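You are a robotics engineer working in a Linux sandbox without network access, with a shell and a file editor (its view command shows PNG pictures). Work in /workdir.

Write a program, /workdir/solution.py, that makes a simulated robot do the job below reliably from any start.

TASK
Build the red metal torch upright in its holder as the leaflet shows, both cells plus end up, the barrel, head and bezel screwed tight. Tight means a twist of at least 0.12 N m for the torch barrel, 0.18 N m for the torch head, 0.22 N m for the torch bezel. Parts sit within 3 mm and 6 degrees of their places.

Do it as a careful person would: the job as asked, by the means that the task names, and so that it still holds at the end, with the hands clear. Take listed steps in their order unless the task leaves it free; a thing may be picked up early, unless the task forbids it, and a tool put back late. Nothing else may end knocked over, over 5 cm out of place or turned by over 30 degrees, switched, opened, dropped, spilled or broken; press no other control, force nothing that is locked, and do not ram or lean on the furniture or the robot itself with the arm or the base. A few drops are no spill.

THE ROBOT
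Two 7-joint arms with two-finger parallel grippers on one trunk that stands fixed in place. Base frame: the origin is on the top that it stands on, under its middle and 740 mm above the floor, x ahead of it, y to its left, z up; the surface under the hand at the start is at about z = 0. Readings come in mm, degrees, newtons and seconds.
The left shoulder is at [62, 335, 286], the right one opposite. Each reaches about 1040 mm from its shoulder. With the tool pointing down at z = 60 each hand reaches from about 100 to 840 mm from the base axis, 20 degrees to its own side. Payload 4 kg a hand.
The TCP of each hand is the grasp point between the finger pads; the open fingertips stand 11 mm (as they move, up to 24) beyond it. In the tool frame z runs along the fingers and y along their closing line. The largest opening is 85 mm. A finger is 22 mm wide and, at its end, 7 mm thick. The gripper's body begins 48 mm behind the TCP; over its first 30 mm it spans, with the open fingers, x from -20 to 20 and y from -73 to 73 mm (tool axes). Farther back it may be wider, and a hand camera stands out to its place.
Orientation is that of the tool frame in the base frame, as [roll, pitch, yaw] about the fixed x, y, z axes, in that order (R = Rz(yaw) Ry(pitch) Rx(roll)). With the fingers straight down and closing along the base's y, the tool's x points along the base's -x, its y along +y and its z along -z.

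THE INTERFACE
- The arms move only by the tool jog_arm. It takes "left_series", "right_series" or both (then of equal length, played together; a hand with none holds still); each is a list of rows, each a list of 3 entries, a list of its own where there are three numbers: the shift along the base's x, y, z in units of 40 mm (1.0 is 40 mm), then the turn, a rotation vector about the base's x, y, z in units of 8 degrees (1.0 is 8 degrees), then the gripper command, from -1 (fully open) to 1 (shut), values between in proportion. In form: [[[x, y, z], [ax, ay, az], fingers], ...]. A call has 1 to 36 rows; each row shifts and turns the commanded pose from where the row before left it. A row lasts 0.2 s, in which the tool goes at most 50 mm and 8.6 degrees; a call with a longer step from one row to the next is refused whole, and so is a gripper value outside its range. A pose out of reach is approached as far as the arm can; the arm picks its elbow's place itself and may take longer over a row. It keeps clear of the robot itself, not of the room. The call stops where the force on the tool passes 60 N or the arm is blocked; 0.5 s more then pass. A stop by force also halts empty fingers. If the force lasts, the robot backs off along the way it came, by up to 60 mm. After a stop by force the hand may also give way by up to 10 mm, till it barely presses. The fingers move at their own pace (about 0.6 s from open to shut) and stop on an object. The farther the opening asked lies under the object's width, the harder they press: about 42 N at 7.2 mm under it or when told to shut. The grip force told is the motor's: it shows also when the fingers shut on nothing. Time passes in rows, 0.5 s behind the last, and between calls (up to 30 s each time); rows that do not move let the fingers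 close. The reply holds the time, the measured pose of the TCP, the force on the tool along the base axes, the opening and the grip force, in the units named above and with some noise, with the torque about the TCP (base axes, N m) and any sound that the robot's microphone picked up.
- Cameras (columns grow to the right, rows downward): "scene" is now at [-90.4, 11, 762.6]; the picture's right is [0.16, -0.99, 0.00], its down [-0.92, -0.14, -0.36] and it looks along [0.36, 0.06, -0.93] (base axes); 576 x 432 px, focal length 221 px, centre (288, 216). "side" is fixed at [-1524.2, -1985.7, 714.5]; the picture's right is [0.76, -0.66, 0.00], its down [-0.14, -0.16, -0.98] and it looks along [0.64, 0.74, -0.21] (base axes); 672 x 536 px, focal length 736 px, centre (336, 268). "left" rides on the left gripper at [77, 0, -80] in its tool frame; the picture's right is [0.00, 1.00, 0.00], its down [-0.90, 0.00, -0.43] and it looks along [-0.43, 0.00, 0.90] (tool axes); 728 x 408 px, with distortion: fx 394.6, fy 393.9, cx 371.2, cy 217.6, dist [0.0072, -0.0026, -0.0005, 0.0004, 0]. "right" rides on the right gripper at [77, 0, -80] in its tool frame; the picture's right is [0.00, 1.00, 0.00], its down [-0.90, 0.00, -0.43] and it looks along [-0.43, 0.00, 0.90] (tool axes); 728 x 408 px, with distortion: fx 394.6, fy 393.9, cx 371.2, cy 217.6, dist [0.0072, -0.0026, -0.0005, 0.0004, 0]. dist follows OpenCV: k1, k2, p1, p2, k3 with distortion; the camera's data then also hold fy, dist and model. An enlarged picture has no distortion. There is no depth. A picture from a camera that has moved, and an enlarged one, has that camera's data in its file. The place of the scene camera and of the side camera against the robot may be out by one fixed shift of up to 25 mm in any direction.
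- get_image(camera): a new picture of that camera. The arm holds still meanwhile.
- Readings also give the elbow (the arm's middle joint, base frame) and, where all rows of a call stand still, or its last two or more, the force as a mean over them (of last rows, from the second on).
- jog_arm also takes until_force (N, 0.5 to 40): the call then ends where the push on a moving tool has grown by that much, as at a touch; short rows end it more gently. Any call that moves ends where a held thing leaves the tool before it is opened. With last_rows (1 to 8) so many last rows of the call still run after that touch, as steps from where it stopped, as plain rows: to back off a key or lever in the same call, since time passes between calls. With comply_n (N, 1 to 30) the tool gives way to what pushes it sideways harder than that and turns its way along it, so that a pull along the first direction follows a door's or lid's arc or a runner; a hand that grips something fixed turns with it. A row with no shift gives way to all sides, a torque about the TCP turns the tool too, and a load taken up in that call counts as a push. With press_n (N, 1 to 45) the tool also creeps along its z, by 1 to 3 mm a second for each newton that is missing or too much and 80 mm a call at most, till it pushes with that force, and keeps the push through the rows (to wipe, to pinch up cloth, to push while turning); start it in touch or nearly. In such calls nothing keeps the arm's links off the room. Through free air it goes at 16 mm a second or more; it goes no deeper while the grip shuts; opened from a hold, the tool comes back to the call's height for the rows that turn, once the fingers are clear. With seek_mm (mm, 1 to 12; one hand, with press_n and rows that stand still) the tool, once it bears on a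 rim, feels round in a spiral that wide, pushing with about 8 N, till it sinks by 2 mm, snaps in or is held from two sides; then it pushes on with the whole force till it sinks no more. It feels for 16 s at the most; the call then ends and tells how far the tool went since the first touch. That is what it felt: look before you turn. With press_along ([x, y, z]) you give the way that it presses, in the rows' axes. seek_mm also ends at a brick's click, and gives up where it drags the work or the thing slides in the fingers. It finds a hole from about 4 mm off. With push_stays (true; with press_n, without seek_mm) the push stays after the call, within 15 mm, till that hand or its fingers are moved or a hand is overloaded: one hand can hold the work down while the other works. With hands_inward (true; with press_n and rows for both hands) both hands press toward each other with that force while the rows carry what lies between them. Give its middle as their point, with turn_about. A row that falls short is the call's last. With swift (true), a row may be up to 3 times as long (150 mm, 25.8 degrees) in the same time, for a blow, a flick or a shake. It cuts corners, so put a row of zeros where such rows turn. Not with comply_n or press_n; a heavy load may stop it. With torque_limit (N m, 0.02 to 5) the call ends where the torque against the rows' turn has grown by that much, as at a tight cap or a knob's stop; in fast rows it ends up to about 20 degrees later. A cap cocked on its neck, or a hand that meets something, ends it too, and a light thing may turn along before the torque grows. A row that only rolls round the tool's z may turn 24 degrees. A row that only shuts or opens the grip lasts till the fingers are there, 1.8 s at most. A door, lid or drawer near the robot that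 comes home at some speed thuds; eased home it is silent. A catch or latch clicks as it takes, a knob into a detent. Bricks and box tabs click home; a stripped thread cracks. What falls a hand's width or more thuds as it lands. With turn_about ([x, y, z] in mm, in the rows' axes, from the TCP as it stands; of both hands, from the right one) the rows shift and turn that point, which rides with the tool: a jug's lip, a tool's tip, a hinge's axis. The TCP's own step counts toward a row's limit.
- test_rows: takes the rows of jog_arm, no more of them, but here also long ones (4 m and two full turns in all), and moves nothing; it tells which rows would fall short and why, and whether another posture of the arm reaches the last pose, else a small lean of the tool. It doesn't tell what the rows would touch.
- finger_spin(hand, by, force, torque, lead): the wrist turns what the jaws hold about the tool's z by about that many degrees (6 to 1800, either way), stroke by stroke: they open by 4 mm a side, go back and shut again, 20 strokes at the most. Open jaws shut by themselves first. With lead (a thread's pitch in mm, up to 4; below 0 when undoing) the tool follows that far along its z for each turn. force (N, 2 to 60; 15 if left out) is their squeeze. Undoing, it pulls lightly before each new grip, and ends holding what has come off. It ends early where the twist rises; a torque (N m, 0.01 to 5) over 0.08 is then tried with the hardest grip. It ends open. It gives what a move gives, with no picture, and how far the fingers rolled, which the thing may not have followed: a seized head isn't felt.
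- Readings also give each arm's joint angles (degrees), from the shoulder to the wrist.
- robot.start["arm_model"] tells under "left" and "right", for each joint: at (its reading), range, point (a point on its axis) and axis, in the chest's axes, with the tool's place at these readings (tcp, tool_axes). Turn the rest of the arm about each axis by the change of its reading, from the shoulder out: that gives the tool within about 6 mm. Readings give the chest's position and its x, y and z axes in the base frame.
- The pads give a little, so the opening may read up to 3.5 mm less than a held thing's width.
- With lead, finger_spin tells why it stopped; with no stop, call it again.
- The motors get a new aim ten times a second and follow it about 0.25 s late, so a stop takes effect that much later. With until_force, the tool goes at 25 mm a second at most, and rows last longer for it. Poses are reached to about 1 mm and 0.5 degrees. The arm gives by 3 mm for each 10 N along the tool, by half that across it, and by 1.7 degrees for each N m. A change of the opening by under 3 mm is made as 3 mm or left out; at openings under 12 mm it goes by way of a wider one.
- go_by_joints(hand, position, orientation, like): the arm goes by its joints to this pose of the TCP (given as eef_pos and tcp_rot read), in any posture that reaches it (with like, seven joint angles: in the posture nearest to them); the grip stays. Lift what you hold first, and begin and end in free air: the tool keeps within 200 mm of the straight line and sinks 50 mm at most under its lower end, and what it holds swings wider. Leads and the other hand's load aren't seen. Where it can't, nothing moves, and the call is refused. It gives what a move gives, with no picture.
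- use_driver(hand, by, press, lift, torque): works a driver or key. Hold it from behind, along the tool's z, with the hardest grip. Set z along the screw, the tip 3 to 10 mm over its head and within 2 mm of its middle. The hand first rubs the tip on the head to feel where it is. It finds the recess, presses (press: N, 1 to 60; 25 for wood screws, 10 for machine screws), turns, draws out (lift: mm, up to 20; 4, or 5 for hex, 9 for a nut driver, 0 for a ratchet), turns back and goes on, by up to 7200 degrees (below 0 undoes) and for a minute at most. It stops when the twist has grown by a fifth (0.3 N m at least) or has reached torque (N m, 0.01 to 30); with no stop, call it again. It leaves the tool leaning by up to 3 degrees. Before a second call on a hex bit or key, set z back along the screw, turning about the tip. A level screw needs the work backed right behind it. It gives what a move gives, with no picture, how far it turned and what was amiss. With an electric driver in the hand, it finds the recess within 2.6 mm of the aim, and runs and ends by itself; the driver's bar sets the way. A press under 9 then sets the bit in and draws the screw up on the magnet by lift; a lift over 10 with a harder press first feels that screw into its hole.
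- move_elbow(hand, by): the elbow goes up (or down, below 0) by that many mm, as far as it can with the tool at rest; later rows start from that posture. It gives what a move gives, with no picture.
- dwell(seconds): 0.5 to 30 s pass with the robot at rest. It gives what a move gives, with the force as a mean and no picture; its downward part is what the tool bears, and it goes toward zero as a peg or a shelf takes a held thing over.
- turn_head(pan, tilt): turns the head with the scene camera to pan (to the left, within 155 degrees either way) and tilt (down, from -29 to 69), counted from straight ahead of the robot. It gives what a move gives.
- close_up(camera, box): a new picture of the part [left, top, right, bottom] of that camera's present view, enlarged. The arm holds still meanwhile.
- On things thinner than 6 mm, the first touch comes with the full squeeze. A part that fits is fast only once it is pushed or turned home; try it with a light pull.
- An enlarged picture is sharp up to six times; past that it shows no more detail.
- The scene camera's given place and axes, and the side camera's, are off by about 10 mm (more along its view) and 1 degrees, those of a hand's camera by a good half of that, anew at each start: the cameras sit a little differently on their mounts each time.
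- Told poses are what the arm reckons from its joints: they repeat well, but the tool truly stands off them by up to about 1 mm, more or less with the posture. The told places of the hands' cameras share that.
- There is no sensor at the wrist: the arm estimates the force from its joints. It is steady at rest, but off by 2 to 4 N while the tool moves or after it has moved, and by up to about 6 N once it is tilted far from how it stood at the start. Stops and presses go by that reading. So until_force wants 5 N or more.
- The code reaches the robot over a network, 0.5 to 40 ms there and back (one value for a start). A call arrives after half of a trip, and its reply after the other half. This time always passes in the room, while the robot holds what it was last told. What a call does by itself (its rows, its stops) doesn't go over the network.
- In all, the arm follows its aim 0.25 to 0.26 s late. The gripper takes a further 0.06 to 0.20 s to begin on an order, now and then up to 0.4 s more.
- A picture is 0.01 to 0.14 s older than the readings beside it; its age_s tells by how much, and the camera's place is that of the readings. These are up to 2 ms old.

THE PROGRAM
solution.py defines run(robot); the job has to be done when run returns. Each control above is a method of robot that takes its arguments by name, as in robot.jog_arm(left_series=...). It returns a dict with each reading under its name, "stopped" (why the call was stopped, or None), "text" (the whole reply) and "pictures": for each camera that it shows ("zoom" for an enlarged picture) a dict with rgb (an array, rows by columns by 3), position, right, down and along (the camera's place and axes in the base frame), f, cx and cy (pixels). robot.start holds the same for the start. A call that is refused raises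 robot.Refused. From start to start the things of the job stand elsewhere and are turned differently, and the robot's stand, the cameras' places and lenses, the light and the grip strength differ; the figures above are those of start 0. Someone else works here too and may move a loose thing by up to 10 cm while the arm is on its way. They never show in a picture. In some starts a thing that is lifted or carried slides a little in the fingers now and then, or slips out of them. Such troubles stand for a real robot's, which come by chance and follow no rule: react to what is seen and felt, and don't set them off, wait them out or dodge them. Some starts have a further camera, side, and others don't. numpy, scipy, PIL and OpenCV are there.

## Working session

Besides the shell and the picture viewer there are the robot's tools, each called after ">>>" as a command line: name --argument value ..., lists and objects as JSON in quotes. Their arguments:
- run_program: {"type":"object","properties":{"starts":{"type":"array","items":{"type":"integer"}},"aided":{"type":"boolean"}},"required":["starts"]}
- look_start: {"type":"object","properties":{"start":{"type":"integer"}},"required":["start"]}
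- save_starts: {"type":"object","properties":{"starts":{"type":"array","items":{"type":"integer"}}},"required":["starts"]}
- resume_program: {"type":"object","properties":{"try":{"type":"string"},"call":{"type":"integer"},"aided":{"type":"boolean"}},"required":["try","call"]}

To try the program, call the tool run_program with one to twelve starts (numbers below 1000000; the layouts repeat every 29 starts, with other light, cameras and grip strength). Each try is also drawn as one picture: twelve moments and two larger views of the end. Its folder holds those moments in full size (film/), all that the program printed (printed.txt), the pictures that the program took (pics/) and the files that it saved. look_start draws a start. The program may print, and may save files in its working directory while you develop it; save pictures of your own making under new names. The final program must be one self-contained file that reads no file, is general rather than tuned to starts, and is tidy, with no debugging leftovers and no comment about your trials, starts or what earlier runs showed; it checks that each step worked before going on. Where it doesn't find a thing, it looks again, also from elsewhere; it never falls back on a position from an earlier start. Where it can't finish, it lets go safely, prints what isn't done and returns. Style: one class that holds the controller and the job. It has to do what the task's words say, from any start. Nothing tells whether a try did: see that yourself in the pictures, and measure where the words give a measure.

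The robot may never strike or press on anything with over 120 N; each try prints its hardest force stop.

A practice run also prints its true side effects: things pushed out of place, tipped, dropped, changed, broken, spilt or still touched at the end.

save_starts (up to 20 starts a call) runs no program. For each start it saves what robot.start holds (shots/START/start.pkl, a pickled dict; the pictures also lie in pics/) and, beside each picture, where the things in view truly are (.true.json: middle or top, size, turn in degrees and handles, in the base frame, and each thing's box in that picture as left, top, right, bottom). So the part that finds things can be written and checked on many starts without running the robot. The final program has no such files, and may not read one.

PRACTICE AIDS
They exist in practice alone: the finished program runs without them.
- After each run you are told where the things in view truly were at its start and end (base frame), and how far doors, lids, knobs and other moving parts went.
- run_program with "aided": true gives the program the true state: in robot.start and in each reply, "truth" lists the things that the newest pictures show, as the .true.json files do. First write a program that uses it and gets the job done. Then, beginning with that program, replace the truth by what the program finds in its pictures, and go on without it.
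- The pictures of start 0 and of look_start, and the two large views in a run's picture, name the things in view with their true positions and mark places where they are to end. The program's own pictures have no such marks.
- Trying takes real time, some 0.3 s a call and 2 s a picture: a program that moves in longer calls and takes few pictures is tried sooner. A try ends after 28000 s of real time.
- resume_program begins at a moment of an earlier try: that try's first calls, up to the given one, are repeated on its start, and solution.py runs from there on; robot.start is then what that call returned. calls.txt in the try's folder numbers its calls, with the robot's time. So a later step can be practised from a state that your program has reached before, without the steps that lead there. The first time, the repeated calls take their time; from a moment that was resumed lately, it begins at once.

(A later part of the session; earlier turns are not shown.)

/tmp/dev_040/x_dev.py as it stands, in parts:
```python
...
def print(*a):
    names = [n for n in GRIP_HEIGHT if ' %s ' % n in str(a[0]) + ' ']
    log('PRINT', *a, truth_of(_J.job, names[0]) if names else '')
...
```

```bash
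cd /workdir; sed -n 1720,2080p solution.py
```

```text
            raise Setback("the %s has slipped out of the fingers" % self.load[hand].name)
        if self.slid(hand):
            raise Setback("the %s has slid in the fingers" % self.load[hand].name)

    def aligned(self, hand, goal):
        """The tool pose nearest to the present one that has the held part at the goal."""
        R, local = self.pose(hand)[1], self.load[hand]
        spins = goal.R @ turns(UP, np.arange(0, 360, 60 if local.name == "cap" else 0.5)) @ local.R.T
        R = spins[np.argmax((spins * R).sum((1, 2)))]
        return goal.at - R @ local.at, R

    def let_go(self, hand, way, height):
        """Opens the fingers and rises to this height."""
        self.last_seen[self.load[hand].name] = on_axis(self.held(hand), 0.5)
        self.load[hand] = None
        self.set_fingers(hand, way.opening)
        self.rise(hand, height)

    def put_on_bench(self, hand, goal, ways):
        """Sets the held part down by touch."""
        way = ways[self.travel_to_any(hand, [way.q for way in ways])]
        p, R = self.aligned(hand, goal)
        self.settle(hand, p + way.hover * UP, R)
        self.lower(hand, p[2] - 4)
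        if self.holding(hand):
            self.things.insert(0, thing_at(goal.name, goal.at, goal.R))
        self.let_go(hand, way, p[2] + max(way.hover, 45))

    def aim(self, step, plan):
        """Brings the held part over the torch; returns that approach and the goal as the camera shows it from there."""
        hand, ways = plan.hand, plan.puts
        guide = next(part for part in self.stack if part.name == step.guide)
        for _ in range(3):
            way = ways[self.travel_to_any(hand, [way.q for way in ways])]
            self.check_load(hand)
            seen = self.measure(hand, guide, 3)
            if convincing(seen) and apart(seen, guide) < 4:
                return way, thing_at(step.name, np.r_[seen.at[:2], step.let_go], seen.R if step.name == "cap" else np.eye(3))
            ways = [other for other in ways if other.R[:, 1] @ way.R[:, 1] < 0.9] or ways
        self.doubt_top()
        raise Setback("the %s is not seen in its place" % guide.name)

    def put_in_place(self, step, plan):
        """Sets the held part on the torch and lets it go there; returns where it should then rest."""
        hand, (way, goal) = plan.hand, self.aim(step, plan)
        p, R = self.aligned(hand, goal)

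        def stuck(short):
            self.lower(hand, p[2] - 3)
            return self.pose(hand)[0][2] > p[2] + short and self.holding(hand)

        try:
            self.settle(hand, p + way.hover * UP, R)
            self.check_load(hand)
            self.settle(hand, p + (way.hover - 8) * UP, R)
            if stuck(2.5):
                self.jog(hand, [(np.zeros(3), np.zeros(3))] * 3, press_n=8, seek_mm=3, press_along=[0, 0, -1])
                if stuck(12 if self.slid(hand) else 4.5):
                    raise Setback("the %s does not go into its place" % step.name)
            if step.name == "led":
                self.lower(hand, p[2] - 7, 12)
        except Setback:
            self.rise(hand, p[2] + way.hover)
            raise
        self.let_go(hand, way, p[2] + way.hover)
        part = changed(goal, at=np.r_[goal.at[:2], step.rest], studied=False)
        self.things.insert(0, part)
        self.travel(hand, way.q)
        return part

    def press_level(self, part):
        """Presses the high side of a part that is wedged askew in the torch, with an edge of the shut fingertips."""
        uphill = unit(UP - part.R[2, 2] * part.R[:, 2])
        spot = changed(part, at=on_axis(part, 0.85) + WEDGED[part.name].rim * uphill, R=np.eye(3))
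        for tilt, hand in ((tilt, hand) for tilt in (24, 12, 36, -24, 48) for hand in sorted(HANDS, key=self.parked)):
            edge = grip_at(0, (-11 * np.sign(tilt), 0, tip_length(0)), tilt)
            ways = sorted(self.approaches(hand, edge, spot, [20], 0, self.stack + [part], False),
                          key=lambda way: way.cost + np.abs(way.q - self.joints(hand)).max() / 8)
            if ways:
                self.take_turn(hand)
                self.set_fingers(hand, 0)
                way = ways[self.travel_to_any(hand, [way.q for way in ways])]
                self.settle(hand, way.low + 10 * UP, way.R)
                self.lower(hand, way.low[2] - 10, 12)
                self.rise(hand, way.low[2] + 35)
                part.studied = False
                return self.set_fingers(hand, 60)
        raise Setback("no hand has room to press the %s level" % part.name)

    def drag(self, thing, plan):
        """Pinches a hemmed-in part and draws it out low over the bench."""
        hand, thing.studied = plan.hand, False
        self.take_turn(hand)
        self.set_fingers(hand, plan.opening)
        self.travel(hand, plan.q)
        self.settle(hand, plan.low - plan.back, plan.R)
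        seen = self.measure(hand, thing, 3)
        if not convincing(seen) or apart(seen, thing) > 3:
            raise Setback("the %s has moved" % thing.name)
        try:
            self.move(hand, plan.low, step=3, until_force=10)
            if np.linalg.norm(self.pose(hand)[0] - plan.low) > 4:
                raise Setback("the fingers met something on their way to the %s" % thing.name)
            self.set_fingers(hand, grip_opening(thing.name))
            self.rise(hand, plan.low[2] + DRAG_LIFT)
            self.move(hand, plan.low + plan.shift + DRAG_LIFT * UP, step=4, until_force=15)
            self.lower(hand, plan.low[2] - max(lowest(thing), 0))
            thing.at = np.r_[(thing.at + (self.pose(hand)[0] - plan.low) * self.holding(hand))[:2], thing.at[2] - lowest(thing)]
        finally:
            self.set_fingers(hand, plan.opening)
            self.move(hand, self.pose(hand)[0] - plan.back, step=10)

    def free_hand(self, hand):
        """Sets down what the hand still holds, where there is room."""
        load, held = self.load[hand], self.held(hand)
        self.set_fingers(hand, self.opening[hand])
        if not self.holding(hand):
            self.last_seen[load.name], self.load[hand] = on_axis(held, 0.5), None
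            return
        places = sorted(self.free_places(held, span(load.name) + 20), key=lambda place: np.linalg.norm(place - held.at))
        goals = [resting(load.name, 0, 0, place) for place in places] + [load.origin]
        goals += [resting(load.name, 90, spin, place) for place in places for spin in range(0, 360, 45)]
        for goal in goals:
            ways = self.approaches(hand, load.grip, goal, [45], load.grip.widths[1] + 7, [goal], False)
            if ways and apart(goal, self.holder) > 30:
                ways.sort(key=lambda way: way.cost + np.abs(way.q - self.joints(hand)).max() / 8)
                return self.put_on_bench(hand, goal, ways)
        raise Setback("there is no room to set the %s down" % load.name)

    def free_hands(self):
        for hand in HANDS:
            if self.load[hand]:
                self.free_hand(hand)

    # ------------------------------------------------------------ screwing

    def swing(self, hand, q, thing, sign, opening):
        """How far the hand can swing round the upright thing from each posture, against the clock if sign is 1."""
        arm, angle = self.arms[hand], np.zeros(len(q))
        p, R, _, _ = forward(arm, np.nan_to_num(q))
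        for turn in turns(UP, sign * np.arange(10, 130, 10)):
            onward = follow(arm, q, thing.at + (p - thing.at) @ turn.T, turn @ R)
            clear = (self.clearance(hand, onward, opening, self.stack) > 0) & (np.abs(onward - q).max(1) < 25)
            q, angle = np.where(clear[:, None], onward, np.nan), angle + 10 * clear
        return angle

    def plan_strokes(self, thing):
        """The hand, grip and approach that leave most room to turn the thing."""
        plans, opening = [], WIDTH[thing.name] + 9
        for grip in turning_grips(thing.name):
            for hand in HANDS if not plans or grip.cost < min(plan.cost for plan in plans) else ():
                ways = self.approaches(hand, grip, thing, [30], opening, self.stack[::-1])
                if ways:
                    q, low, R = (np.array([getattr(way, field) for way in ways]) for field in ("q", "low", "R"))
                    q = follow(self.arms[hand], q, low, R, 6)
                    room = np.minimum(sum(self.swing(hand, q, thing, sign, opening) for sign in (1, -1)), 180)
                    plans += [Record(hand=hand, grip=grip, way=way, room=angle, cost=grip.cost + way.cost + 6000 / angle - 33
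                                     + np.abs(way.q - self.joints(hand)).max() / 12)
                              for way, angle in zip(ways, room) if angle >= 20]
        if not plans:
            raise Setback("no hand has room to turn the %s" % thing.name)
        return min(plans, key=lambda plan: plan.cost)

    def turn_round(self, hand, thing, angle, lead=0.0, **options):
        """Turns the hand about the thing's axis, against the clock for a positive angle; returns how far it came."""
        (p, R), n = self.pose(hand), int(np.ceil(abs(angle) / 8))
        self.jog(hand, [(lead * angle / 360 / n * UP, angle / n * UP)] * n if n else [],
                 turn_about=((thing.at - p) * [1, 1, 0]).tolist(), **options)
        return Rotation.from_matrix(self.pose(hand)[1] @ R.T).as_rotvec(degrees=True)[2]

    def stroke(self, plan, part, offset, R, angle, twist):
        """Turns the part on by up to this angle, gripped as at this offset and turn; returns whether the twist ended it.

        A joint that turns back in a long stroke feels like a twist too, so far up the thread only an early stop counts."""
        hand, opening = plan.hand, plan.way.opening
        back, ahead = (self.swing(hand, self.joints(hand)[None], part, sign, opening)[0] for sign in (1, -1))
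        if back + ahead < 20:
            raise Setback("the arm has no room left to turn the %s" % part.name)
        angle = min(back + ahead, angle)
        self.turn_round(hand, part, min(back, max(angle - min(ahead, 120 if part.turned else 60), 0)))
        frames = turns(UP, np.arange(360)) @ R
        turn = frames[np.argmax((frames * self.pose(hand)[1]).sum((1, 2)))] @ R.T
        self.settle(hand, part.at + turn @ offset, turn @ R)
        self.set_fingers(hand, 0)
        if abs(self.width(hand) - WIDTH[part.name]) > 3.2:
            raise Setback("the %s does not sit in the fingers as it should" % part.name)
        left = max(THREAD - part.turned, 0)
        came = -self.turn_round(hand, part, -angle, LEAD * (left > 0), torque_limit=twist)
        part.turned, part.at = part.turned + came, part.at - min(came, left) * LEAD / 360 * UP
        stiff = "torque" in (self.state["stopped"] or "") and (came < 25 or came > left - 20)
        self.set_fingers(hand, opening)
        return stiff

    def screw(self, part):
        """Turns the part down its thread till a twist well over what makes it tight has twice stopped the hand.

        Firm strokes with fresh grips then draw it up as far as the pads will take it."""
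        plan = self.plan_strokes(part)
        try:
            p, R = self.close_in(plan.hand, part, plan.grip, plan.way, self.stack)
        except Setback:
            self.doubt_top()
            raise
        stroke = functools.partial(self.stroke, plan, part, p - part.at, R)
        ends, limit = [], max(part.turned, THREAD) + 240
        try:
            while not part.firm and sum(ends[-3:]) < (2 if part.turned > THREAD + 15 else 3):
                if part.turned > limit:
                    raise Setback("the %s does not get tight" % part.name)
                left = THREAD - 10 - part.turned
                reserve = 0.3 if left > 30 else 0.2 if left > -250 else 0.12
                ends.append(stroke(np.clip(left, 40, 120), part.twist + reserve))
            while part.firm < 5:
                stroke(50, FIRM)
                part.firm += 1
        finally:
            self.set_fingers(plan.hand, plan.way.opening)
            self.rise(plan.hand, p[2] + plan.way.hover)
        self.travel(plan.hand, plan.way.q)
        rest = next(step.rest for step in STEPS if step.name == part.name)
        home = self.seat(part, rest - THREAD * LEAD / 360)
        seen = self.measure(plan.hand, part, 1.5, (1, 3, 3))
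        if not (convincing(seen) and sits_at(seen, home)):
            seen = self.study(part, 6)
            if not (convincing(seen) and sits_at(seen, home)):
                part.firm = 0
                raise Setback("the %s is tight but not seen down in its place" % part.name)
        print("the %s is down and tight after %.0f degrees of strokes" % (part.name, part.turned))
        part.at, part.twist = home.at, 0

    # ------------------------------------------------------------ the job

    def seat(self, step, height):
        return thing_at(step.name, self.holder.at + height * UP, self.holder.R)

    def doubt_top(self):
        """Counts the top part of the torch as loose again, to be studied, unless it is screwed on."""
        if self.stack[-1] is not self.holder and not self.stack[-1].turned:
            self.stack.pop().studied = False

    def clear_round(self, thing):
        """Clears away a loose part that stands near this one or near the holder; returns whether anything has changed."""
        def gap(other):
            return min(apart(other, thing), apart(other, self.holder))

        near = [other for name in GRIP_HEIGHT for other in self.loose_parts(name) if other is not thing]
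        for other in sorted((other for other in near if gap(other) < 130), key=gap):
            if not self.confirm(other):
                return True
            places = [resting(other.name, 0, 0, place) for place in self.free_places(other, RADIUS[other.name] + 25)]
            plan = self.plan_carry(other, [place for place in places if gap(place) > 130])
            if plan:
                self.take(other, plan)
                self.put_on_bench(plan.hand, plan.goal, plan.puts)
                return True
        return False

    def draw_out(self, thing):
        """Draws a hemmed-in part out into the open; returns whether there was a way to."""
        self.berth = BERTHS[1]
        plan = self.plan_drag(thing) if lowest(thing) < PLATE + 4 and apart(thing, self.holder) > 30 else None
        if plan:
            self.drag(thing, plan)
        self.berth = BERTHS[0]
        return bool(plan)

    def make_room(self, thing):
        """Makes room for the hand round a part that cannot be taken to its place as things stand."""
        middle, remedies = on_axis(thing, 0.5), [self.clear_round, self.draw_out]
        if min(cylinder_distance(middle, self.fixed), self.room_distance(middle)) < span(thing.name) + 15 and self.setbacks < 5:
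            remedies.reverse()
        if not any(remedy(thing) for remedy in remedies):
            thing.studied = False
            raise Setback("no hand can take the %s to its place" % thing.name)

    def advance(self, step):
        """Brings the step's part one move nearer to its place, and adds it to the torch once it is seen there."""
        thing, seat = self.find(step), self.seat(step, step.let_go)
        if not sits_at(thing, self.seat(step, step.rest)):
            if wedged(thing, seat):
                return self.press_level(thing)
            plan = self.plan_move(thing, seat)
            if plan is None:
                return self.make_room(thing)
            self.take(thing, plan)
            if plan.goal is not seat:
                return self.put_on_bench(plan.hand, plan.goal, plan.puts)
            thing = self.put_in_place(step, plan)
            seen = self.measure(plan.hand, thing, 1.5, (1, 3, 3))
            if not (convincing(seen) and sits_at(seen, thing)):
                if step.name == "cell" and not convincing(seen) and len(self.loose_parts("cell")) > 1:
                    self.forget(thing)
                return
        thing.at, thing.R = self.holder.at + step.rest * UP, self.holder.R
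        thing.twist, thing.turned, thing.firm, thing.studied = step.twist, 0, 0, True
        self.stack.append(thing)

    def begin(self):
        self.find_room()
        for hand in HANDS:
            self.rise(hand, self.pose(hand)[0][2] + 90)

    def find_holder(self):
        """Looks over the bench, and finds by the holder how the hands' cameras sit."""
        self.survey()
        self.take_stock()
        if not self.named("holder"):
            raise Setback("the holder is nowhere to be seen")
        holder = self.named("holder")[0]
        for hand in HANDS[::-1]:
            self.calibrate(hand, holder)
        self.take_stock()
        self.holder = changed(holder, twist=0, turned=0)
        self.things = [thing for thing in self.things if thing.name != "holder"] + [self.holder]
        self.stack = [self.holder]

    def to_do(self):
        """What is not done yet."""
        jobs = ["screwing the %s tight" % part.name for part in self.stack if part.twist]
        return jobs + ["fitting the " + step.name for step in STEPS[max(len(self.stack) - 1, 0):]]

    def work(self):
        """Does the next thing that is to be done, again and again; gives up after too many tries without headway."""
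        tries, best, since = 0, -1, self.state["clock"]
        while self.to_do() and tries < TRIES and self.state["clock"] < since + PATIENCE:
            try:
                self.free_hands()
                self.berth = BERTHS[0]
                if self.room is None:
                    self.begin()
                elif not self.stack:
                    self.find_holder()
                elif self.stack[-1].twist:
                    self.screw(self.stack[-1])
                else:
                    self.advance(STEPS[len(self.stack) - 1])
            except FAULTS as setback:
                print(setback)
                self.setbacks += 1
            tries, headway = tries + 1, sum(1 + (not part.twist) + min(part.turned / THREAD, 1) for part in self.stack)
            if headway > best:
                tries, best, since, self.setbacks = 0, headway, self.state["clock"], 0

    def withdraw(self):
        """Sets down what is held and takes the hands away from the work."""
        for action in [self.free_hands] * 3 + [functools.partial(self.park, hand) for hand in HANDS if self.room]:
            try:
                action()
            except FAULTS as setback:
                print(setback)


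def run(robot):
    job = TorchJob(robot)
    try:
        job.work()
    finally:
        job.withdraw()
        print("Not done: " + ", ".join(job.to_do()) if job.to_do() else "The torch is built.")
```

```bash
cd /workdir; python3 - <<'E'
import ast,re,collections
s=open('solution.py').read(); t=ast.parse(s)
words=collections.Counter(re.findall(r'\w+',s))
defs=[n.name for n in ast.walk(t) if isinstance(n,(ast.FunctionDef,ast.ClassDef))]
defs+=[x.id for n in t.body if isinstance(n,ast.Assign) for tg in n.targets for x in ast.walk(tg) if isinstance(x,ast.Name)]
print('unused:',[d for d in defs if words[d]<2])
for n in ast.walk(t):
    if isinstance(n,ast.FunctionDef):
        st={x.id for x in ast.walk(n) if isinstance(x,ast.Name) and isinstance(x.ctx,ast.Store)}|{a.arg for a in n.args.args}
        ld={x.id for x in ast.walk(n) if isinstance(x,ast.Name) and isinstance(x.ctx,ast.Load)}
        u=st-ld-{'_','self'}
        if u: print(n.name,u)
E
grep -n "truth\|open(\|pickle\|log(\|keep(\|checkpoint\|imwrite\|# dev" solution.py; cp solution.py /tmp/final_043.py; md5sum solution.py
```

```text
unused: ['run', '__init__']
221:    r, g, b = np.moveaxis(np.log(np.float32(rgb) + 12), -1, 0)
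566:    return np.log((0.3 + np.array([odds[material] for material in MATERIALS])) / (1 + odds["m"] / 2))
650:    height, found = int(1.3 ** round(np.log(reach) / np.log(1.3))), []
b6dbcdbd59ccbeec6344caee3a66caf0  solution.py
```

>>> run_program --starts '[189,190,191,192,193,194,195,196,197,198,199,200]' --aided false

```text
start 189: the program ran to its end; ended at 1203 s after 778 calls; force stops 0; side effects: none; picture: runs/043_start189/film.png
truly, at the start (base frame, mm): tail cap middle [302.0, 2.0, 16.0], turned 48.0 degrees; round cell middle [70.0, 207.0, 25.0], turned 171.0 degrees; round cell middle [284.0, 203.0, 25.0], turned -86.0 degrees; led holder middle [90.0, -26.0, 7.0], turned -127.0 degrees; wide reflector middle [18.0, -127.0, 12.0], turned 12.0 degrees; round lens middle [209.0, -291.0, 5.0], turned 175.0 degrees; torch barrel middle [193.0, 104.0, 20.0], turned 91.0 degrees; torch head middle [324.0, -80.0, 21.0], turned -81.0 degrees; torch bezel middle [207.0, -125.0, 10.0], turned -175.0 degrees; reflector carton middle [535.0, 365.0, 60.0], turned -88.0 degrees; leaflet middle [494.0, 4.0, 133.0], turned -92.0 degrees; lens carton middle [540.0, -320.0, 45.0], turned -93.0 degrees; barrel peg middle [254.0, 131.0, 14.0], turned -78.0 degrees
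truly, at the end (base frame, mm): tail cap middle [175.0, 30.0, 24.0], turned 89.0 degrees; round cell middle [175.0, 30.0, 114.0], turned 136.0 degrees; round cell middle [175.0, 30.0, 64.0], turned -110.0 degrees; led holder middle [176.0, 30.0, 147.0], turned -82.0 degrees; wide reflector middle [175.0, 30.0, 169.0], turned 19.0 degrees; round lens middle [175.0, 30.0, 180.0], turned -171.0 degrees; torch barrel middle [175.0, 30.0, 88.0], turned -157.0 degrees; torch bezel middle [175.0, 30.0, 178.0], turned 145.0 degrees
go_by_joints was refused: it found no way there; nothing moved
the barrel is down and tight after 1342 degrees of strokes
the head is down and tight after 1347 degrees of strokes
the bezel is down and tight after 1274 degrees of strokes
The torch is built.

start 190: the program ran to its end; ended at 1230 s after 813 calls; force stops 0; side effects: none; picture: runs/043_start190/film.png
truly, at the start (base frame, mm): tail cap middle [356.0, -47.0, 16.0], turned 4.0 degrees; round cell middle [3.0, 85.0, 25.0], turned -51.0 degrees; round cell middle [179.0, 225.0, 25.0], turned -76.0 degrees; led holder middle [-8.0, -201.0, 7.0], turned 125.0 degrees; wide reflector middle [334.0, -124.0, 12.0], turned 6.0 degrees; round lens middle [98.0, -90.0, 5.0], turned 40.0 degrees; torch barrel middle [111.0, 200.0, 16.0], turned 48.0 degrees; torch head middle [322.0, -310.0, 21.0], turned -12.0 degrees; torch bezel middle [186.0, -153.0, 10.0], turned 35.0 degrees; leaflet middle [502.0, -43.0, 133.0], turned -94.0 degrees; lens carton middle [540.0, -370.0, 45.0], turned -93.0 degrees; reflector carton middle [535.0, 315.0, 60.0], turned -88.0 degrees; barrel peg middle [245.0, 130.0, 14.0], turned -90.0 degrees
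truly, at the end (base frame, mm): tail cap middle [175.0, -20.0, 24.0], turned -89.0 degrees; round cell middle [176.0, -20.0, 64.0], turned -101.0 degrees; led holder middle [175.0, -20.0, 147.0], turned 151.0 degrees; wide reflector middle [175.0, -20.0, 169.0], turned -25.0 degrees; round lens middle [175.0, -20.0, 180.0], turned 49.0 degrees; torch barrel middle [175.0, -20.0, 88.0], turned -122.0 degrees; torch head middle [175.0, -20.0, 156.0], turned -92.0 degrees; torch bezel middle [175.0, -20.0, 178.0], turned -8.0 degrees
the barrel is down and tight after 1348 degrees of strokes
the head is down and tight after 1281 degrees of strokes
the bezel is down and tight after 1192 degrees of strokes
The torch is built.

start 191: the program ran to its end; ended at 1267 s after 836 calls; force stops 0; side effects: none; picture: runs/043_start191/film.png
truly, at the start (base frame, mm): tail cap middle [190.0, 381.0, 16.0], turned 180.0 degrees; round cell middle [91.0, 759.0, 25.0], turned -100.0 degrees; round cell middle [173.0, 719.0, 25.0], turned -55.0 degrees; led holder middle [55.0, 433.0, 7.0], turned -152.0 degrees; wide reflector middle [47.0, 596.0, 12.0], turned 121.0 degrees; round lens middle [166.0, 201.0, 5.0], turned 141.0 degrees; torch barrel middle [312.0, 544.0, 16.0], turned -136.0 degrees; torch head middle [324.0, 736.0, 21.0], turned -41.0 degrees; torch bezel middle [318.0, 446.0, 10.0], turned -88.0 degrees; thumb nut middle [175.0, -73.0, 123.0], turned -90.0 degrees; leaflet middle [494.0, -120.0, 133.0], turned -90.0 degrees; lantern hood middle [175.0, -120.0, 120.0], turned -90.0 degrees; burnt module middle [245.0, 40.0, 20.0], turned -70.0 degrees; thumb nut middle [175.0, -167.0, 123.0], turned -90.0 degrees; lantern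 globe middle [175.0, -120.0, 78.0], turned -90.0 degrees; cone reflector middle [175.0, -120.0, 71.0], turned -90.0 degrees
truly, at the end (base frame, mm): tail cap middle [175.0, 580.0, 24.0], turned -89.0 degrees; round cell middle [175.0, 581.0, 114.0], turned 159.0 degrees; round cell middle [175.0, 579.0, 64.0], turned -56.0 degrees; led holder middle [175.0, 580.0, 147.0], turned 120.0 degrees; wide reflector middle [175.0, 580.0, 169.0], turned 93.0 degrees; round lens middle [175.0, 580.0, 180.0], turned 149.0 degrees; torch barrel middle [175.0, 580.0, 88.0], turned -179.0 degrees; torch bezel middle [175.0, 580.0, 178.0], turned -102.0 degrees
the barrel is down and tight after 1349 degrees of strokes
the cell does not sit in the fingers as it should
the head is down and tight after 1207 degrees of strokes
the bezel is down and tight after 1174 degrees of strokes
The torch is built.

start 192: the program ran to its end; ended at 2173 s after 1247 calls; force stops 0; side effects: none; picture: runs/043_start192/film.png
truly, at the start (base frame, mm): tail cap middle [206.0, -116.0, 16.0], turned -161.0 degrees; round cell middle [120.0, 172.0, 25.0], turned 132.0 degrees; round cell middle [86.0, 232.0, 25.0], turned -63.0 degrees; led holder middle [93.0, 37.0, 7.0], turned 36.0 degrees; wide reflector middle [274.0, -366.0, 12.0], turned -166.0 degrees; round lens middle [98.0, -99.0, 5.0], turned -82.0 degrees; torch barrel middle [290.0, 227.0, 16.0], turned -61.0 degrees; torch head middle [294.0, -18.0, 21.0], turned 68.0 degrees; torch bezel middle [305.0, -184.0, 10.0], turned -139.0 degrees; lens carton middle [540.0, -370.0, 45.0], turned -93.0 degrees; leaflet middle [463.0, -47.0, 133.0], turned -88.0 degrees; reflector carton middle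 [535.0, 315.0, 60.0], turned -88.0 degrees
truly, at the end (base frame, mm): tail cap middle [175.0, -20.0, 24.0], turned 152.0 degrees; round cell middle [176.0, -20.0, 114.0], turned 88.0 degrees; round cell middle [176.0, -20.0, 64.0], turned -33.0 degrees; led holder middle [174.0, -20.0, 147.0], turned 10.0 degrees; wide reflector middle [175.0, -20.0, 169.0], turned -22.0 degrees; round lens middle [175.0, -20.0, 180.0], turned -68.0 degrees; torch barrel middle [175.0, -20.0, 88.0], turned 80.0 degrees; torch head middle [175.0, -20.0, 156.0], turned 68.0 degrees; torch bezel middle [175.0, -20.0, 178.0], turned 148.0 degrees
the barrel is down and tight after 1361 degrees of strokes
the right arm was stopped: stopped (right hand): the held thing left the tool; the commanded pose is now the measured one
the right arm was stopped: stopped (right hand): the held thing left the tool; the commanded pose is now the measured one
the head has slid in the fingers
the head is down and tight after 1244 degrees of strokes
the left arm was stopped: stopped (left hand): the held thing left the tool; the commanded pose is now the measured one
the left arm was stopped: stopped (left hand): the held thing left the tool; the commanded pose is now the measured one
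the left arm was stopped: stopped (left hand): the held thing left the tool; the commanded pose is now the measured one
the left arm was stopped: stopped (left hand): the held thing left the tool; the commanded pose is now the measured one
the lens is not where it was
the left arm was stopped: stopped (left hand): the held thing left the tool; the commanded pose is now the measured one
the left arm was stopped: stopped (left hand): the held thing left the tool; the commanded pose is now the measured one
the bezel has slid in the fingers
the bezel is down and tight after 1226 degrees of strokes
The torch is built.

start 193: the program ran to its end; ended at 2881 s after 1361 calls; force stops 0; side effects: none; picture: runs/043_start193/film.png
truly, at the start (base frame, mm): tail cap middle [89.0, -148.0, 16.0], turned -27.0 degrees; round cell middle [130.0, 118.0, 25.0], turned -53.0 degrees; round cell middle [243.0, 261.0, 25.0], turned -153.0 degrees; led holder middle [77.0, -228.0, 7.0], turned -6.0 degrees; wide reflector middle [275.0, -27.0, 12.0], turned -119.0 degrees; round lens middle [158.0, -338.0, 5.0], turned -83.0 degrees; torch barrel middle [213.0, 76.0, 16.0], turned 21.0 degrees; torch head middle [323.0, -148.0, 21.0], turned 36.0 degrees; torch bezel middle [294.0, -268.0, 10.0], turned 142.0 degrees; leaflet middle [509.0, -17.0, 133.0], turned -89.0 degrees; reflector carton middle [535.0, 315.0, 60.0], turned -88.0 degrees; lens carton middle [540.0, -370.0, 45.0], turned -93.0 degrees; barrel peg middle [246.0, 130.0, 14.0], turned -89.0 degrees
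truly, at the end (base frame, mm): tail cap middle [175.0, -20.0, 24.0], turned -28.0 degrees; round cell middle [175.0, -20.0, 114.0], turned 171.0 degrees; round cell middle [176.0, -21.0, 64.0], turned 125.0 degrees; led holder middle [175.0, -20.0, 147.0], turned 24.0 degrees; wide reflector middle [175.0, -20.0, 169.0], turned -122.0 degrees; round lens middle [175.0, -20.0, 180.0], turned -104.0 degrees; torch barrel middle [175.0, -20.0, 88.0], turned -11.0 degrees; torch head middle [175.0, -20.0, 156.0], turned 16.0 degrees; torch bezel middle [175.0, -20.0, 178.0], turned 81.0 degrees
the barrel is down and tight after 1352 degrees of strokes
the right arm was stopped: stopped (right hand): the held thing left the tool; the commanded pose is now the measured one
the right arm was stopped: stopped (right hand): the held thing left the tool; the commanded pose is now the measured one
the cell has slid in the fingers
the right arm reaches none of the poses
the left arm reaches none of the poses
no hand gets a good view of the cell
the right arm reaches none of the poses
the left arm reaches none of the poses
no hand gets a good view of the cell
the right arm reaches none of the poses
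the left arm reaches none of the poses
no hand gets a good view of the cell
the cell is nowhere to be seen
the head is down and tight after 1199 degrees of strokes
the bezel is down and tight after 1188 degrees of strokes
The torch is built.

start 194: the program ran to its end; ended at 1249 s after 803 calls; force stops 0; side effects: none; picture: runs/043_start194/film.png
truly, at the start (base frame, mm): tail cap middle [43.0, -99.0, 16.0], turned 92.0 degrees; round cell middle [59.0, 185.0, 25.0], turned 131.0 degrees; round cell middle [236.0, 47.0, 25.0], turned 170.0 degrees; led holder middle [84.0, 130.0, 7.0], turned 5.0 degrees; wide reflector middle [299.0, -30.0, 12.0], turned 165.0 degrees; round lens middle [-59.0, -122.0, 5.0], turned 174.0 degrees; torch barrel middle [334.0, -102.0, 16.0], turned 89.0 degrees; torch head middle [-6.0, -254.0, 21.0], turned -106.0 degrees; torch bezel middle [280.0, -245.0, 10.0], turned 169.0 degrees; leaflet middle [466.0, 16.0, 133.0], turned -90.0 degrees; lens carton middle [490.0, -320.0, 45.0], turned -93.0 degrees; barrel peg middle [195.0, 180.0, 14.0], turned -90.0 degrees; leaflet middle [444.0, -670.0, 133.0], turned -90.0 degrees; reflector carton middle [485.0, 365.0, 60.0], turned -88.0 degrees
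truly, at the end (base frame, mm): tail cap middle [125.0, 30.0, 24.0], turned 87.0 degrees; round cell middle [124.0, 30.0, 64.0], turned 115.0 degrees; round cell middle [125.0, 30.0, 114.0], turned 172.0 degrees; led holder middle [124.0, 30.0, 147.0], turned 7.0 degrees; wide reflector middle [125.0, 30.0, 169.0], turned 164.0 degrees; round lens middle [125.0, 30.0, 180.0], turned -153.0 degrees; torch barrel middle [125.0, 30.0, 88.0], turned -130.0 degrees; torch bezel middle [125.0, 30.0, 178.0], turned -176.0 degrees
the barrel is down and tight after 1360 degrees of strokes
the head is down and tight after 1359 degrees of strokes
the bezel is down and tight after 1378 degrees of strokes
The torch is built.

start 195: the program ran to its end; ended at 1447 s after 915 calls; force stops 0; side effects: none; picture: runs/043_start195/film.png
truly, at the start (base frame, mm): tail cap middle [128.0, 150.0, 16.0], turned -14.0 degrees; round cell middle [238.0, -117.0, 25.0], turned -114.0 degrees; round cell middle [62.0, -87.0, 25.0], turned -149.0 degrees; led holder middle [246.0, 294.0, 7.0], turned 69.0 degrees; wide reflector middle [217.0, 53.0, 12.0], turned 162.0 degrees; round lens middle [205.0, 375.0, 5.0], turned 71.0 degrees; torch barrel middle [138.0, -74.0, 21.0], turned 86.0 degrees; torch head middle [149.0, 232.0, 21.0], turned -102.0 degrees; torch bezel middle [35.0, 96.0, 10.0], turned 97.0 degrees; barrel peg middle [143.0, -119.0, 14.0], turned 88.0 degrees
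truly, at the end (base frame, mm): tail cap middle [125.0, 20.0, 24.0], turned 30.0 degrees; round cell middle [125.0, 20.0, 114.0], turned -154.0 degrees; round cell middle [126.0, 20.0, 64.0], turned -133.0 degrees; led holder middle [126.0, 20.0, 147.0], turned 122.0 degrees; wide reflector middle [125.0, 20.0, 169.0], turned 155.0 degrees; round lens middle [125.0, 20.0, 180.0], turned 123.0 degrees; torch barrel middle [125.0, 20.0, 88.0], turned -41.0 degrees; torch head middle [125.0, 20.0, 156.0], turned -112.0 degrees; torch bezel middle [125.0, 20.0, 178.0], turned 62.0 degrees
the barrel is down and tight after 1354 degrees of strokes
the cell does not sit in the fingers as it should
the head is down and tight after 1246 degrees of strokes
the bezel is down and tight after 1179 degrees of strokes
The torch is built.

start 196: the program ran to its end; ended at 1254 s after 826 calls; force stops 0; side effects: none; picture: runs/043_start196/film.png
truly, at the start (base frame, mm): tail cap middle [106.0, -160.0, 16.0], turned 46.0 degrees; round cell middle [112.0, 131.0, 25.0], turned -170.0 degrees; round cell middle [140.0, 245.0, 25.0], turned 87.0 degrees; led holder middle [41.0, -180.0, 7.0], turned -82.0 degrees; wide reflector middle [173.0, -223.0, 12.0], turned -93.0 degrees; round lens middle [279.0, -4.0, 5.0], turned -169.0 degrees; torch barrel middle [312.0, -159.0, 16.0], turned -55.0 degrees; torch head middle [328.0, 144.0, 21.0], turned 90.0 degrees; torch bezel middle [206.0, -148.0, 10.0], turned 99.0 degrees; leaflet middle [503.0, -47.0, 133.0], turned -94.0 degrees; lens carton middle [540.0, -370.0, 45.0], turned -93.0 degrees; barrel peg middle [245.0, 130.0, 14.0], turned -90.0 degrees; thumb nut middle [175.0, -673.0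, 123.0], turned -90.0 degrees; leaflet middle [494.0, -720.0, 133.0], turned -90.0 degrees
truly, at the end (base frame, mm): tail cap middle [175.0, -20.0, 24.0], turned 27.0 degrees; round cell middle [175.0, -20.0, 114.0], turned 168.0 degrees; round cell middle [175.0, -20.0, 64.0], turned 102.0 degrees; led holder middle [174.0, -20.0, 147.0], turned -81.0 degrees; wide reflector middle [175.0, -20.0, 169.0], turned -97.0 degrees; round lens middle [175.0, -20.0, 180.0], turned -167.0 degrees; torch barrel middle [175.0, -20.0, 88.0], turned 101.0 degrees; torch head middle [175.0, -20.0, 156.0], turned 63.0 degrees; torch bezel middle [175.0, -20.0, 178.0], turned 53.0 degrees
the barrel is down and tight after 1395 degrees of strokes
the cell does not sit in the fingers as it should
the head is down and tight after 1330 degrees of strokes
the bezel is down and tight after 1250 degrees of strokes
The torch is built.

start 197: the program ran to its end; ended at 1410 s after 867 calls; force stops 0; side effects: none; picture: runs/043_start197/film.png
truly, at the start (base frame, mm): tail cap middle [156.0, -627.0, 16.0], turned 167.0 degrees; round cell middle [264.0, -464.0, 25.0], turned -91.0 degrees; round cell middle [159.0, -542.0, 25.0], turned -85.0 degrees; led holder middle [337.0, -286.0, 7.0], turned -159.0 degrees; wide reflector middle [310.0, -82.0, 12.0], turned 34.0 degrees; round lens middle [252.0, -163.0, 5.0], turned -62.0 degrees; torch barrel middle [38.0, -189.0, 16.0], turned -63.0 degrees; torch head middle [133.0, -126.0, 21.0], turned -31.0 degrees; torch bezel middle [196.0, 26.0, 10.0], turned -117.0 degrees
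truly, at the end (base frame, mm): tail cap middle [175.0, -330.0, 24.0], turned 148.0 degrees; round cell middle [175.0, -330.0, 114.0], turned -48.0 degrees; round cell middle [175.0, -329.0, 64.0], turned 50.0 degrees; led holder middle [175.0, -330.0, 147.0], turned -144.0 degrees; wide reflector middle [175.0, -330.0, 169.0], turned 81.0 degrees; round lens middle [175.0, -330.0, 180.0], turned -46.0 degrees; torch barrel middle [175.0, -330.0, 88.0], turned 97.0 degrees; torch head middle [175.0, -330.0, 156.0], turned -57.0 degrees; torch bezel middle [175.0, -330.0, 178.0], turned -109.0 degrees
the cap has slipped out of the fingers
the barrel is down and tight after 1395 degrees of strokes
the head is down and tight after 1296 degrees of strokes
the bezel is down and tight after 1276 degrees of strokes
The torch is built.

start 198: the program ran to its end; ended at 1325 s after 853 calls; force stops 1, the hardest at 60 N; side effects: none; picture: runs/043_start198/film.png
truly, at the start (base frame, mm): tail cap middle [205.0, 407.0, 16.0], turned 84.0 degrees; round cell middle [121.0, 270.0, 25.0], turned 129.0 degrees; round cell middle [282.0, 295.0, 25.0], turned -31.0 degrees; led holder middle [75.0, -97.0, 7.0], turned -74.0 degrees; wide reflector middle [21.0, -165.0, 12.0], turned 55.0 degrees; round lens middle [131.0, -194.0, 5.0], turned 27.0 degrees; torch barrel middle [270.0, 364.0, 16.0], turned -172.0 degrees; torch head middle [147.0, -64.0, 21.0], turned -16.0 degrees; torch bezel middle [305.0, -2.0, 10.0], turned 173.0 degrees; leaflet middle [472.0, 54.0, 133.0], turned -91.0 degrees; barrel peg middle [245.0, 230.0, 14.0], turned -90.0 degrees; reflector carton middle [535.0, 415.0, 60.0], turned -88.0 degrees; lens carton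 middle [540.0, -270.0, 45.0], turned -93.0 degrees
truly, at the end (base frame, mm): tail cap middle [175.0, 80.0, 24.0], turned 147.0 degrees; round cell middle [175.0, 80.0, 114.0], turned 124.0 degrees; round cell middle [175.0, 80.0, 64.0], turned -53.0 degrees; led holder middle [175.0, 81.0, 147.0], turned -65.0 degrees; wide reflector middle [175.0, 80.0, 169.0], turned 54.0 degrees; round lens middle [174.0, 80.0, 180.0], turned 6.0 degrees; torch barrel middle [175.0, 80.0, 88.0], turned -63.0 degrees; torch head middle [175.0, 80.0, 156.0], turned -43.0 degrees; torch bezel middle [175.0, 80.0, 178.0], turned 119.0 degrees
there is less room round the cap than it seemed
there is less room round the cap than it seemed
go_by_joints was refused: it found no way there; nothing moved
the barrel is down and tight after 1424 degrees of strokes
the head is down and tight after 1369 degrees of strokes
the bezel is down and tight after 1487 degrees of strokes
The torch is built.

start 199: the program ran to its end; ended at 1693 s after 1038 calls; force stops 0; side effects: none; picture: runs/043_start199/film.png
truly, at the start (base frame, mm): tail cap middle [169.0, 184.0, 16.0], turned 73.0 degrees; round cell middle [43.0, 176.0, 25.0], turned 69.0 degrees; round cell middle [337.0, 124.0, 25.0], turned -95.0 degrees; led holder middle [-6.0, -99.0, 7.0], turned 72.0 degrees; wide reflector middle [107.0, -124.0, 12.0], turned -137.0 degrees; round lens middle [341.0, 29.0, 5.0], turned -85.0 degrees; torch barrel middle [194.0, -51.0, 16.0], turned -93.0 degrees; torch head middle [274.0, 29.0, 21.0], turned 82.0 degrees; torch bezel middle [326.0, -123.0, 10.0], turned 149.0 degrees; lens carton middle [540.0, -320.0, 45.0], turned -93.0 degrees; leaflet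 middle [500.0, 13.0, 133.0], turned -91.0 degrees; reflector carton middle [535.0, 365.0, 60.0], turned -88.0 degrees; barrel peg middle [245.0, 180.0, 14.0], turned -90.0 degrees
truly, at the end (base frame, mm): tail cap middle [175.0, 30.0, 24.0], turned 92.0 degrees; round cell middle [176.0, 30.0, 114.0], turned -85.0 degrees; round cell middle [175.0, 30.0, 64.0], turned -139.0 degrees; led holder middle [175.0, 30.0, 147.0], turned 78.0 degrees; wide reflector middle [175.0, 30.0, 169.0], turned -141.0 degrees; round lens middle [175.0, 30.0, 180.0], turned -120.0 degrees; torch barrel middle [175.0, 30.0, 88.0], turned -42.0 degrees; torch head middle [175.0, 30.0, 156.0], turned 61.0 degrees; torch bezel middle [175.0, 30.0, 178.0], turned 155.0 degrees
the barrel is down and tight after 1291 degrees of strokes
the right arm was stopped: stopped (right hand): the held thing left the tool; the commanded pose is now the measured one
the right arm was stopped: stopped (right hand): the held thing left the tool; the commanded pose is now the measured one
the cell has slipped out of the fingers
the head is down and tight after 1173 degrees of strokes
the bezel does not sit in the fingers as it should
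the bezel is down and tight after 1169 degrees of strokes
The torch is built.

start 200: the program ran to its end; ended at 1742 s after 1027 calls; force stops 0; side effects: none; picture: runs/043_start200/film.png
truly, at the start (base frame, mm): tail cap middle [30.0, 661.0, 16.0], turned 114.0 degrees; round cell middle [65.0, 589.0, 25.0], turned -96.0 degrees; round cell middle [179.0, 597.0, 25.0], turned 70.0 degrees; led holder middle [61.0, 453.0, 7.0], turned 70.0 degrees; wide reflector middle [153.0, 54.0, 12.0], turned 103.0 degrees; round lens middle [289.0, 344.0, 5.0], turned -93.0 degrees; torch barrel middle [295.0, 428.0, 16.0], turned 156.0 degrees; torch head middle [325.0, 516.0, 21.0], turned -98.0 degrees; torch bezel middle [312.0, 175.0, 10.0], turned 35.0 degrees; lens carton middle [540.0, 30.0, 45.0], turned -93.0 degrees; burnt module middle [245.0, -160.0, 20.0], turned -70.0 degrees; leaflet middle [494.0, 380.0, 133.0], turned -90.0 degrees; thumb nut middle [175.0, -273.0, 123.0], turned -90.0 degrees; barrel peg middle [245.0, 530.0, 14.0], turned -90.0 degrees; leaflet middle [494.0, -320.0, 133.0], turned -90.0 degrees
truly, at the end (base frame, mm): tail cap middle [175.0, 380.0, 24.0], turned -32.0 degrees; round cell middle [174.0, 380.0, 114.0], turned -117.0 degrees; led holder middle [175.0, 379.0, 147.0], turned 47.0 degrees; wide reflector middle [175.0, 380.0, 169.0], turned 68.0 degrees; round lens middle [175.0, 379.0, 180.0], turned -110.0 degrees; torch barrel middle [175.0, 380.0, 88.0], turned 1.0 degrees; torch head middle [175.0, 380.0, 156.0], turned -131.0 degrees; torch bezel middle [175.0, 380.0, 178.0], turned 29.0 degrees
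the barrel is down and tight after 1424 degrees of strokes
the cell does not sit in the fingers as it should
go_by_joints was refused: it found no way there; nothing moved
go_by_joints was refused: it found no way there; nothing moved
go_by_joints was refused: it found no way there; nothing moved
go_by_joints was refused: it found no way there; nothing moved
the head is down and tight after 1352 degrees of strokes
the arm has no room left to turn the bezel
the arm has no room left to turn the bezel
the arm has no room left to turn the bezel
the arm has no room left to turn the bezel
the arm has no room left to turn the bezel
the arm has no room left to turn the bezel
the bezel is down and tight after 1363 degrees of strokes
The torch is built.
```

```bash
cd /workdir; python3 dev/audit.py 043 189,175,30 190,175,-20 191,175,580 192,175,-20 193,175,-20 194,125,30 195,125,20 196,175,-20 197,175,-330 198,175,80 199,175,30 200,175,380; cat dev/audit.py | head -60; ls runs/043_start198; grep -n -i "force\|stopped" runs/043_start198/calls.txt | grep -vi "until_force\|torque" | head
```

```text
"""For each run: the pictures just before the cells go in, and the last one of the torch."""
import sys
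exec(open('/workdir/dev/lib.py').read())
def row(run, axis):
    S=[]
    for f in sorted(glob.glob(run+'/pics/*zoom*.json'),key=lambda f:int(f.split('/')[-1].split('_')[0])):
        d=json.load(open(f)); d['rgb']=cv2.imread(f[:-4]+'png')[:,:,::-1]; S.append((int(f.split('/')[-1].split('_')[0]),picture_from(d)))
    gaps=np.diff([n for n,_ in S]); first=np.flatnonzero(gaps>40)[0]; out=[]
    def crop(p,point,r,label):
        u=project(p,point); s=75/(p.focal[0]*r/np.linalg.norm(point-p.at))
        im=cv2.warpAffine(p.rgb,np.c_[s*np.eye(2),75-s*u],(150,150)); cv2.putText(im,label,(2,12),0,.4,(255,255,0)); return im
    for k in range(first+1,len(S)-1):
        n,p=S[k]; point=np.r_[axis,195.]
        if gaps[k]>=6 and in_frame(p,project(p,point),30) and np.linalg.norm(p.at-point)<140:
            out.append(crop(p,np.r_[axis,185.],36,'%s@%d'%(run[-3:],n)))
    out=(out+[np.zeros((150,150,3),np.uint8)]*4)[:4]
    return out+[crop(S[-1][1],np.r_[axis,170.],50,run[-3:]+' end')]
ims=[]
for a in sys.argv[2:]:
    s,x,y=a.split(','); ims+=row('/workdir/runs/%s_start%s'%(sys.argv[1],s),np.array([x,y],float))
hcat(ims,'/tmp/a.png',10)
calls.txt
film
film.png
pics
printed.txt
solution.py
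```

View /tmp/a.png

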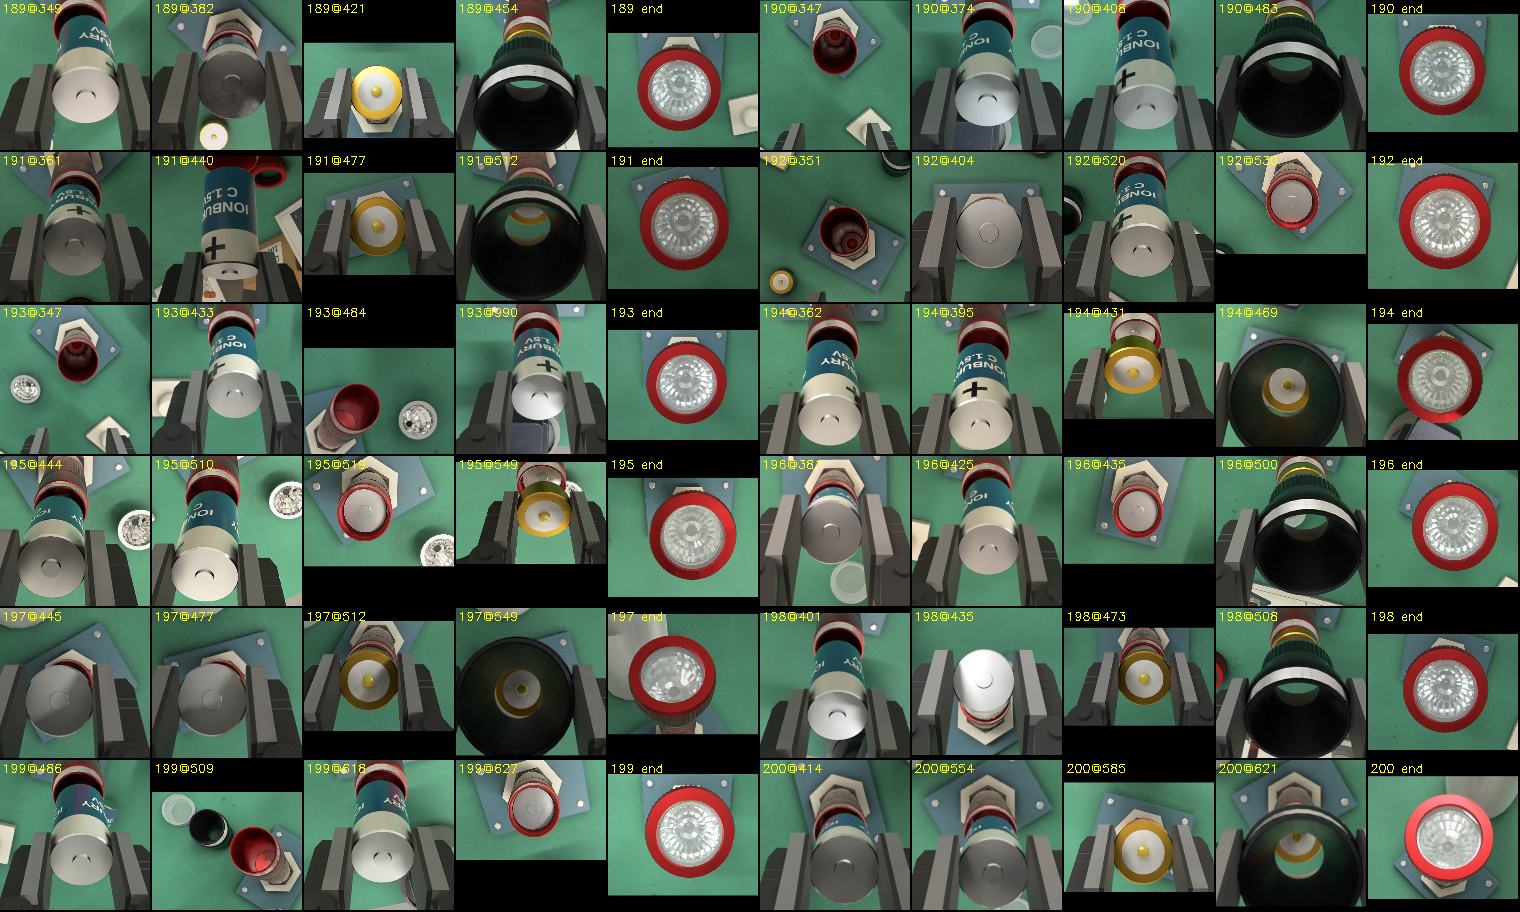

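```bash
cd /workdir; head -5 runs/043_start198/calls.txt | cut -c1-300; grep -n "60 N\|passed\|blocked\|force on" runs/043_start198/calls.txt | cut -c1-300 | head; echo; cut -c1-40 runs/043_start198/calls.txt | awk '{print $3,$4}' | sort | uniq -c | sort -rn | head -20; cat runs/043_start198/printed.txt
```

```text
1 1.3 s turn_head
2 1.3 s get_image
3 3.4 s jog_arm
4 5.5 s jog_arm
5 6.2 s jog_arm

    605 s jog_arm
    121 s go_by_joints
    100 s close_up
     25 s get_image
      1 s turn_head
there is less room round the cap than it seemed
there is less room round the cap than it seemed
go_by_joints was refused: it found no way there; nothing moved
the barrel is down and tight after 1424 degrees of strokes
the head is down and tight after 1369 degrees of strokes
the bezel is down and tight after 1487 degrees of strokes
The torch is built.
```

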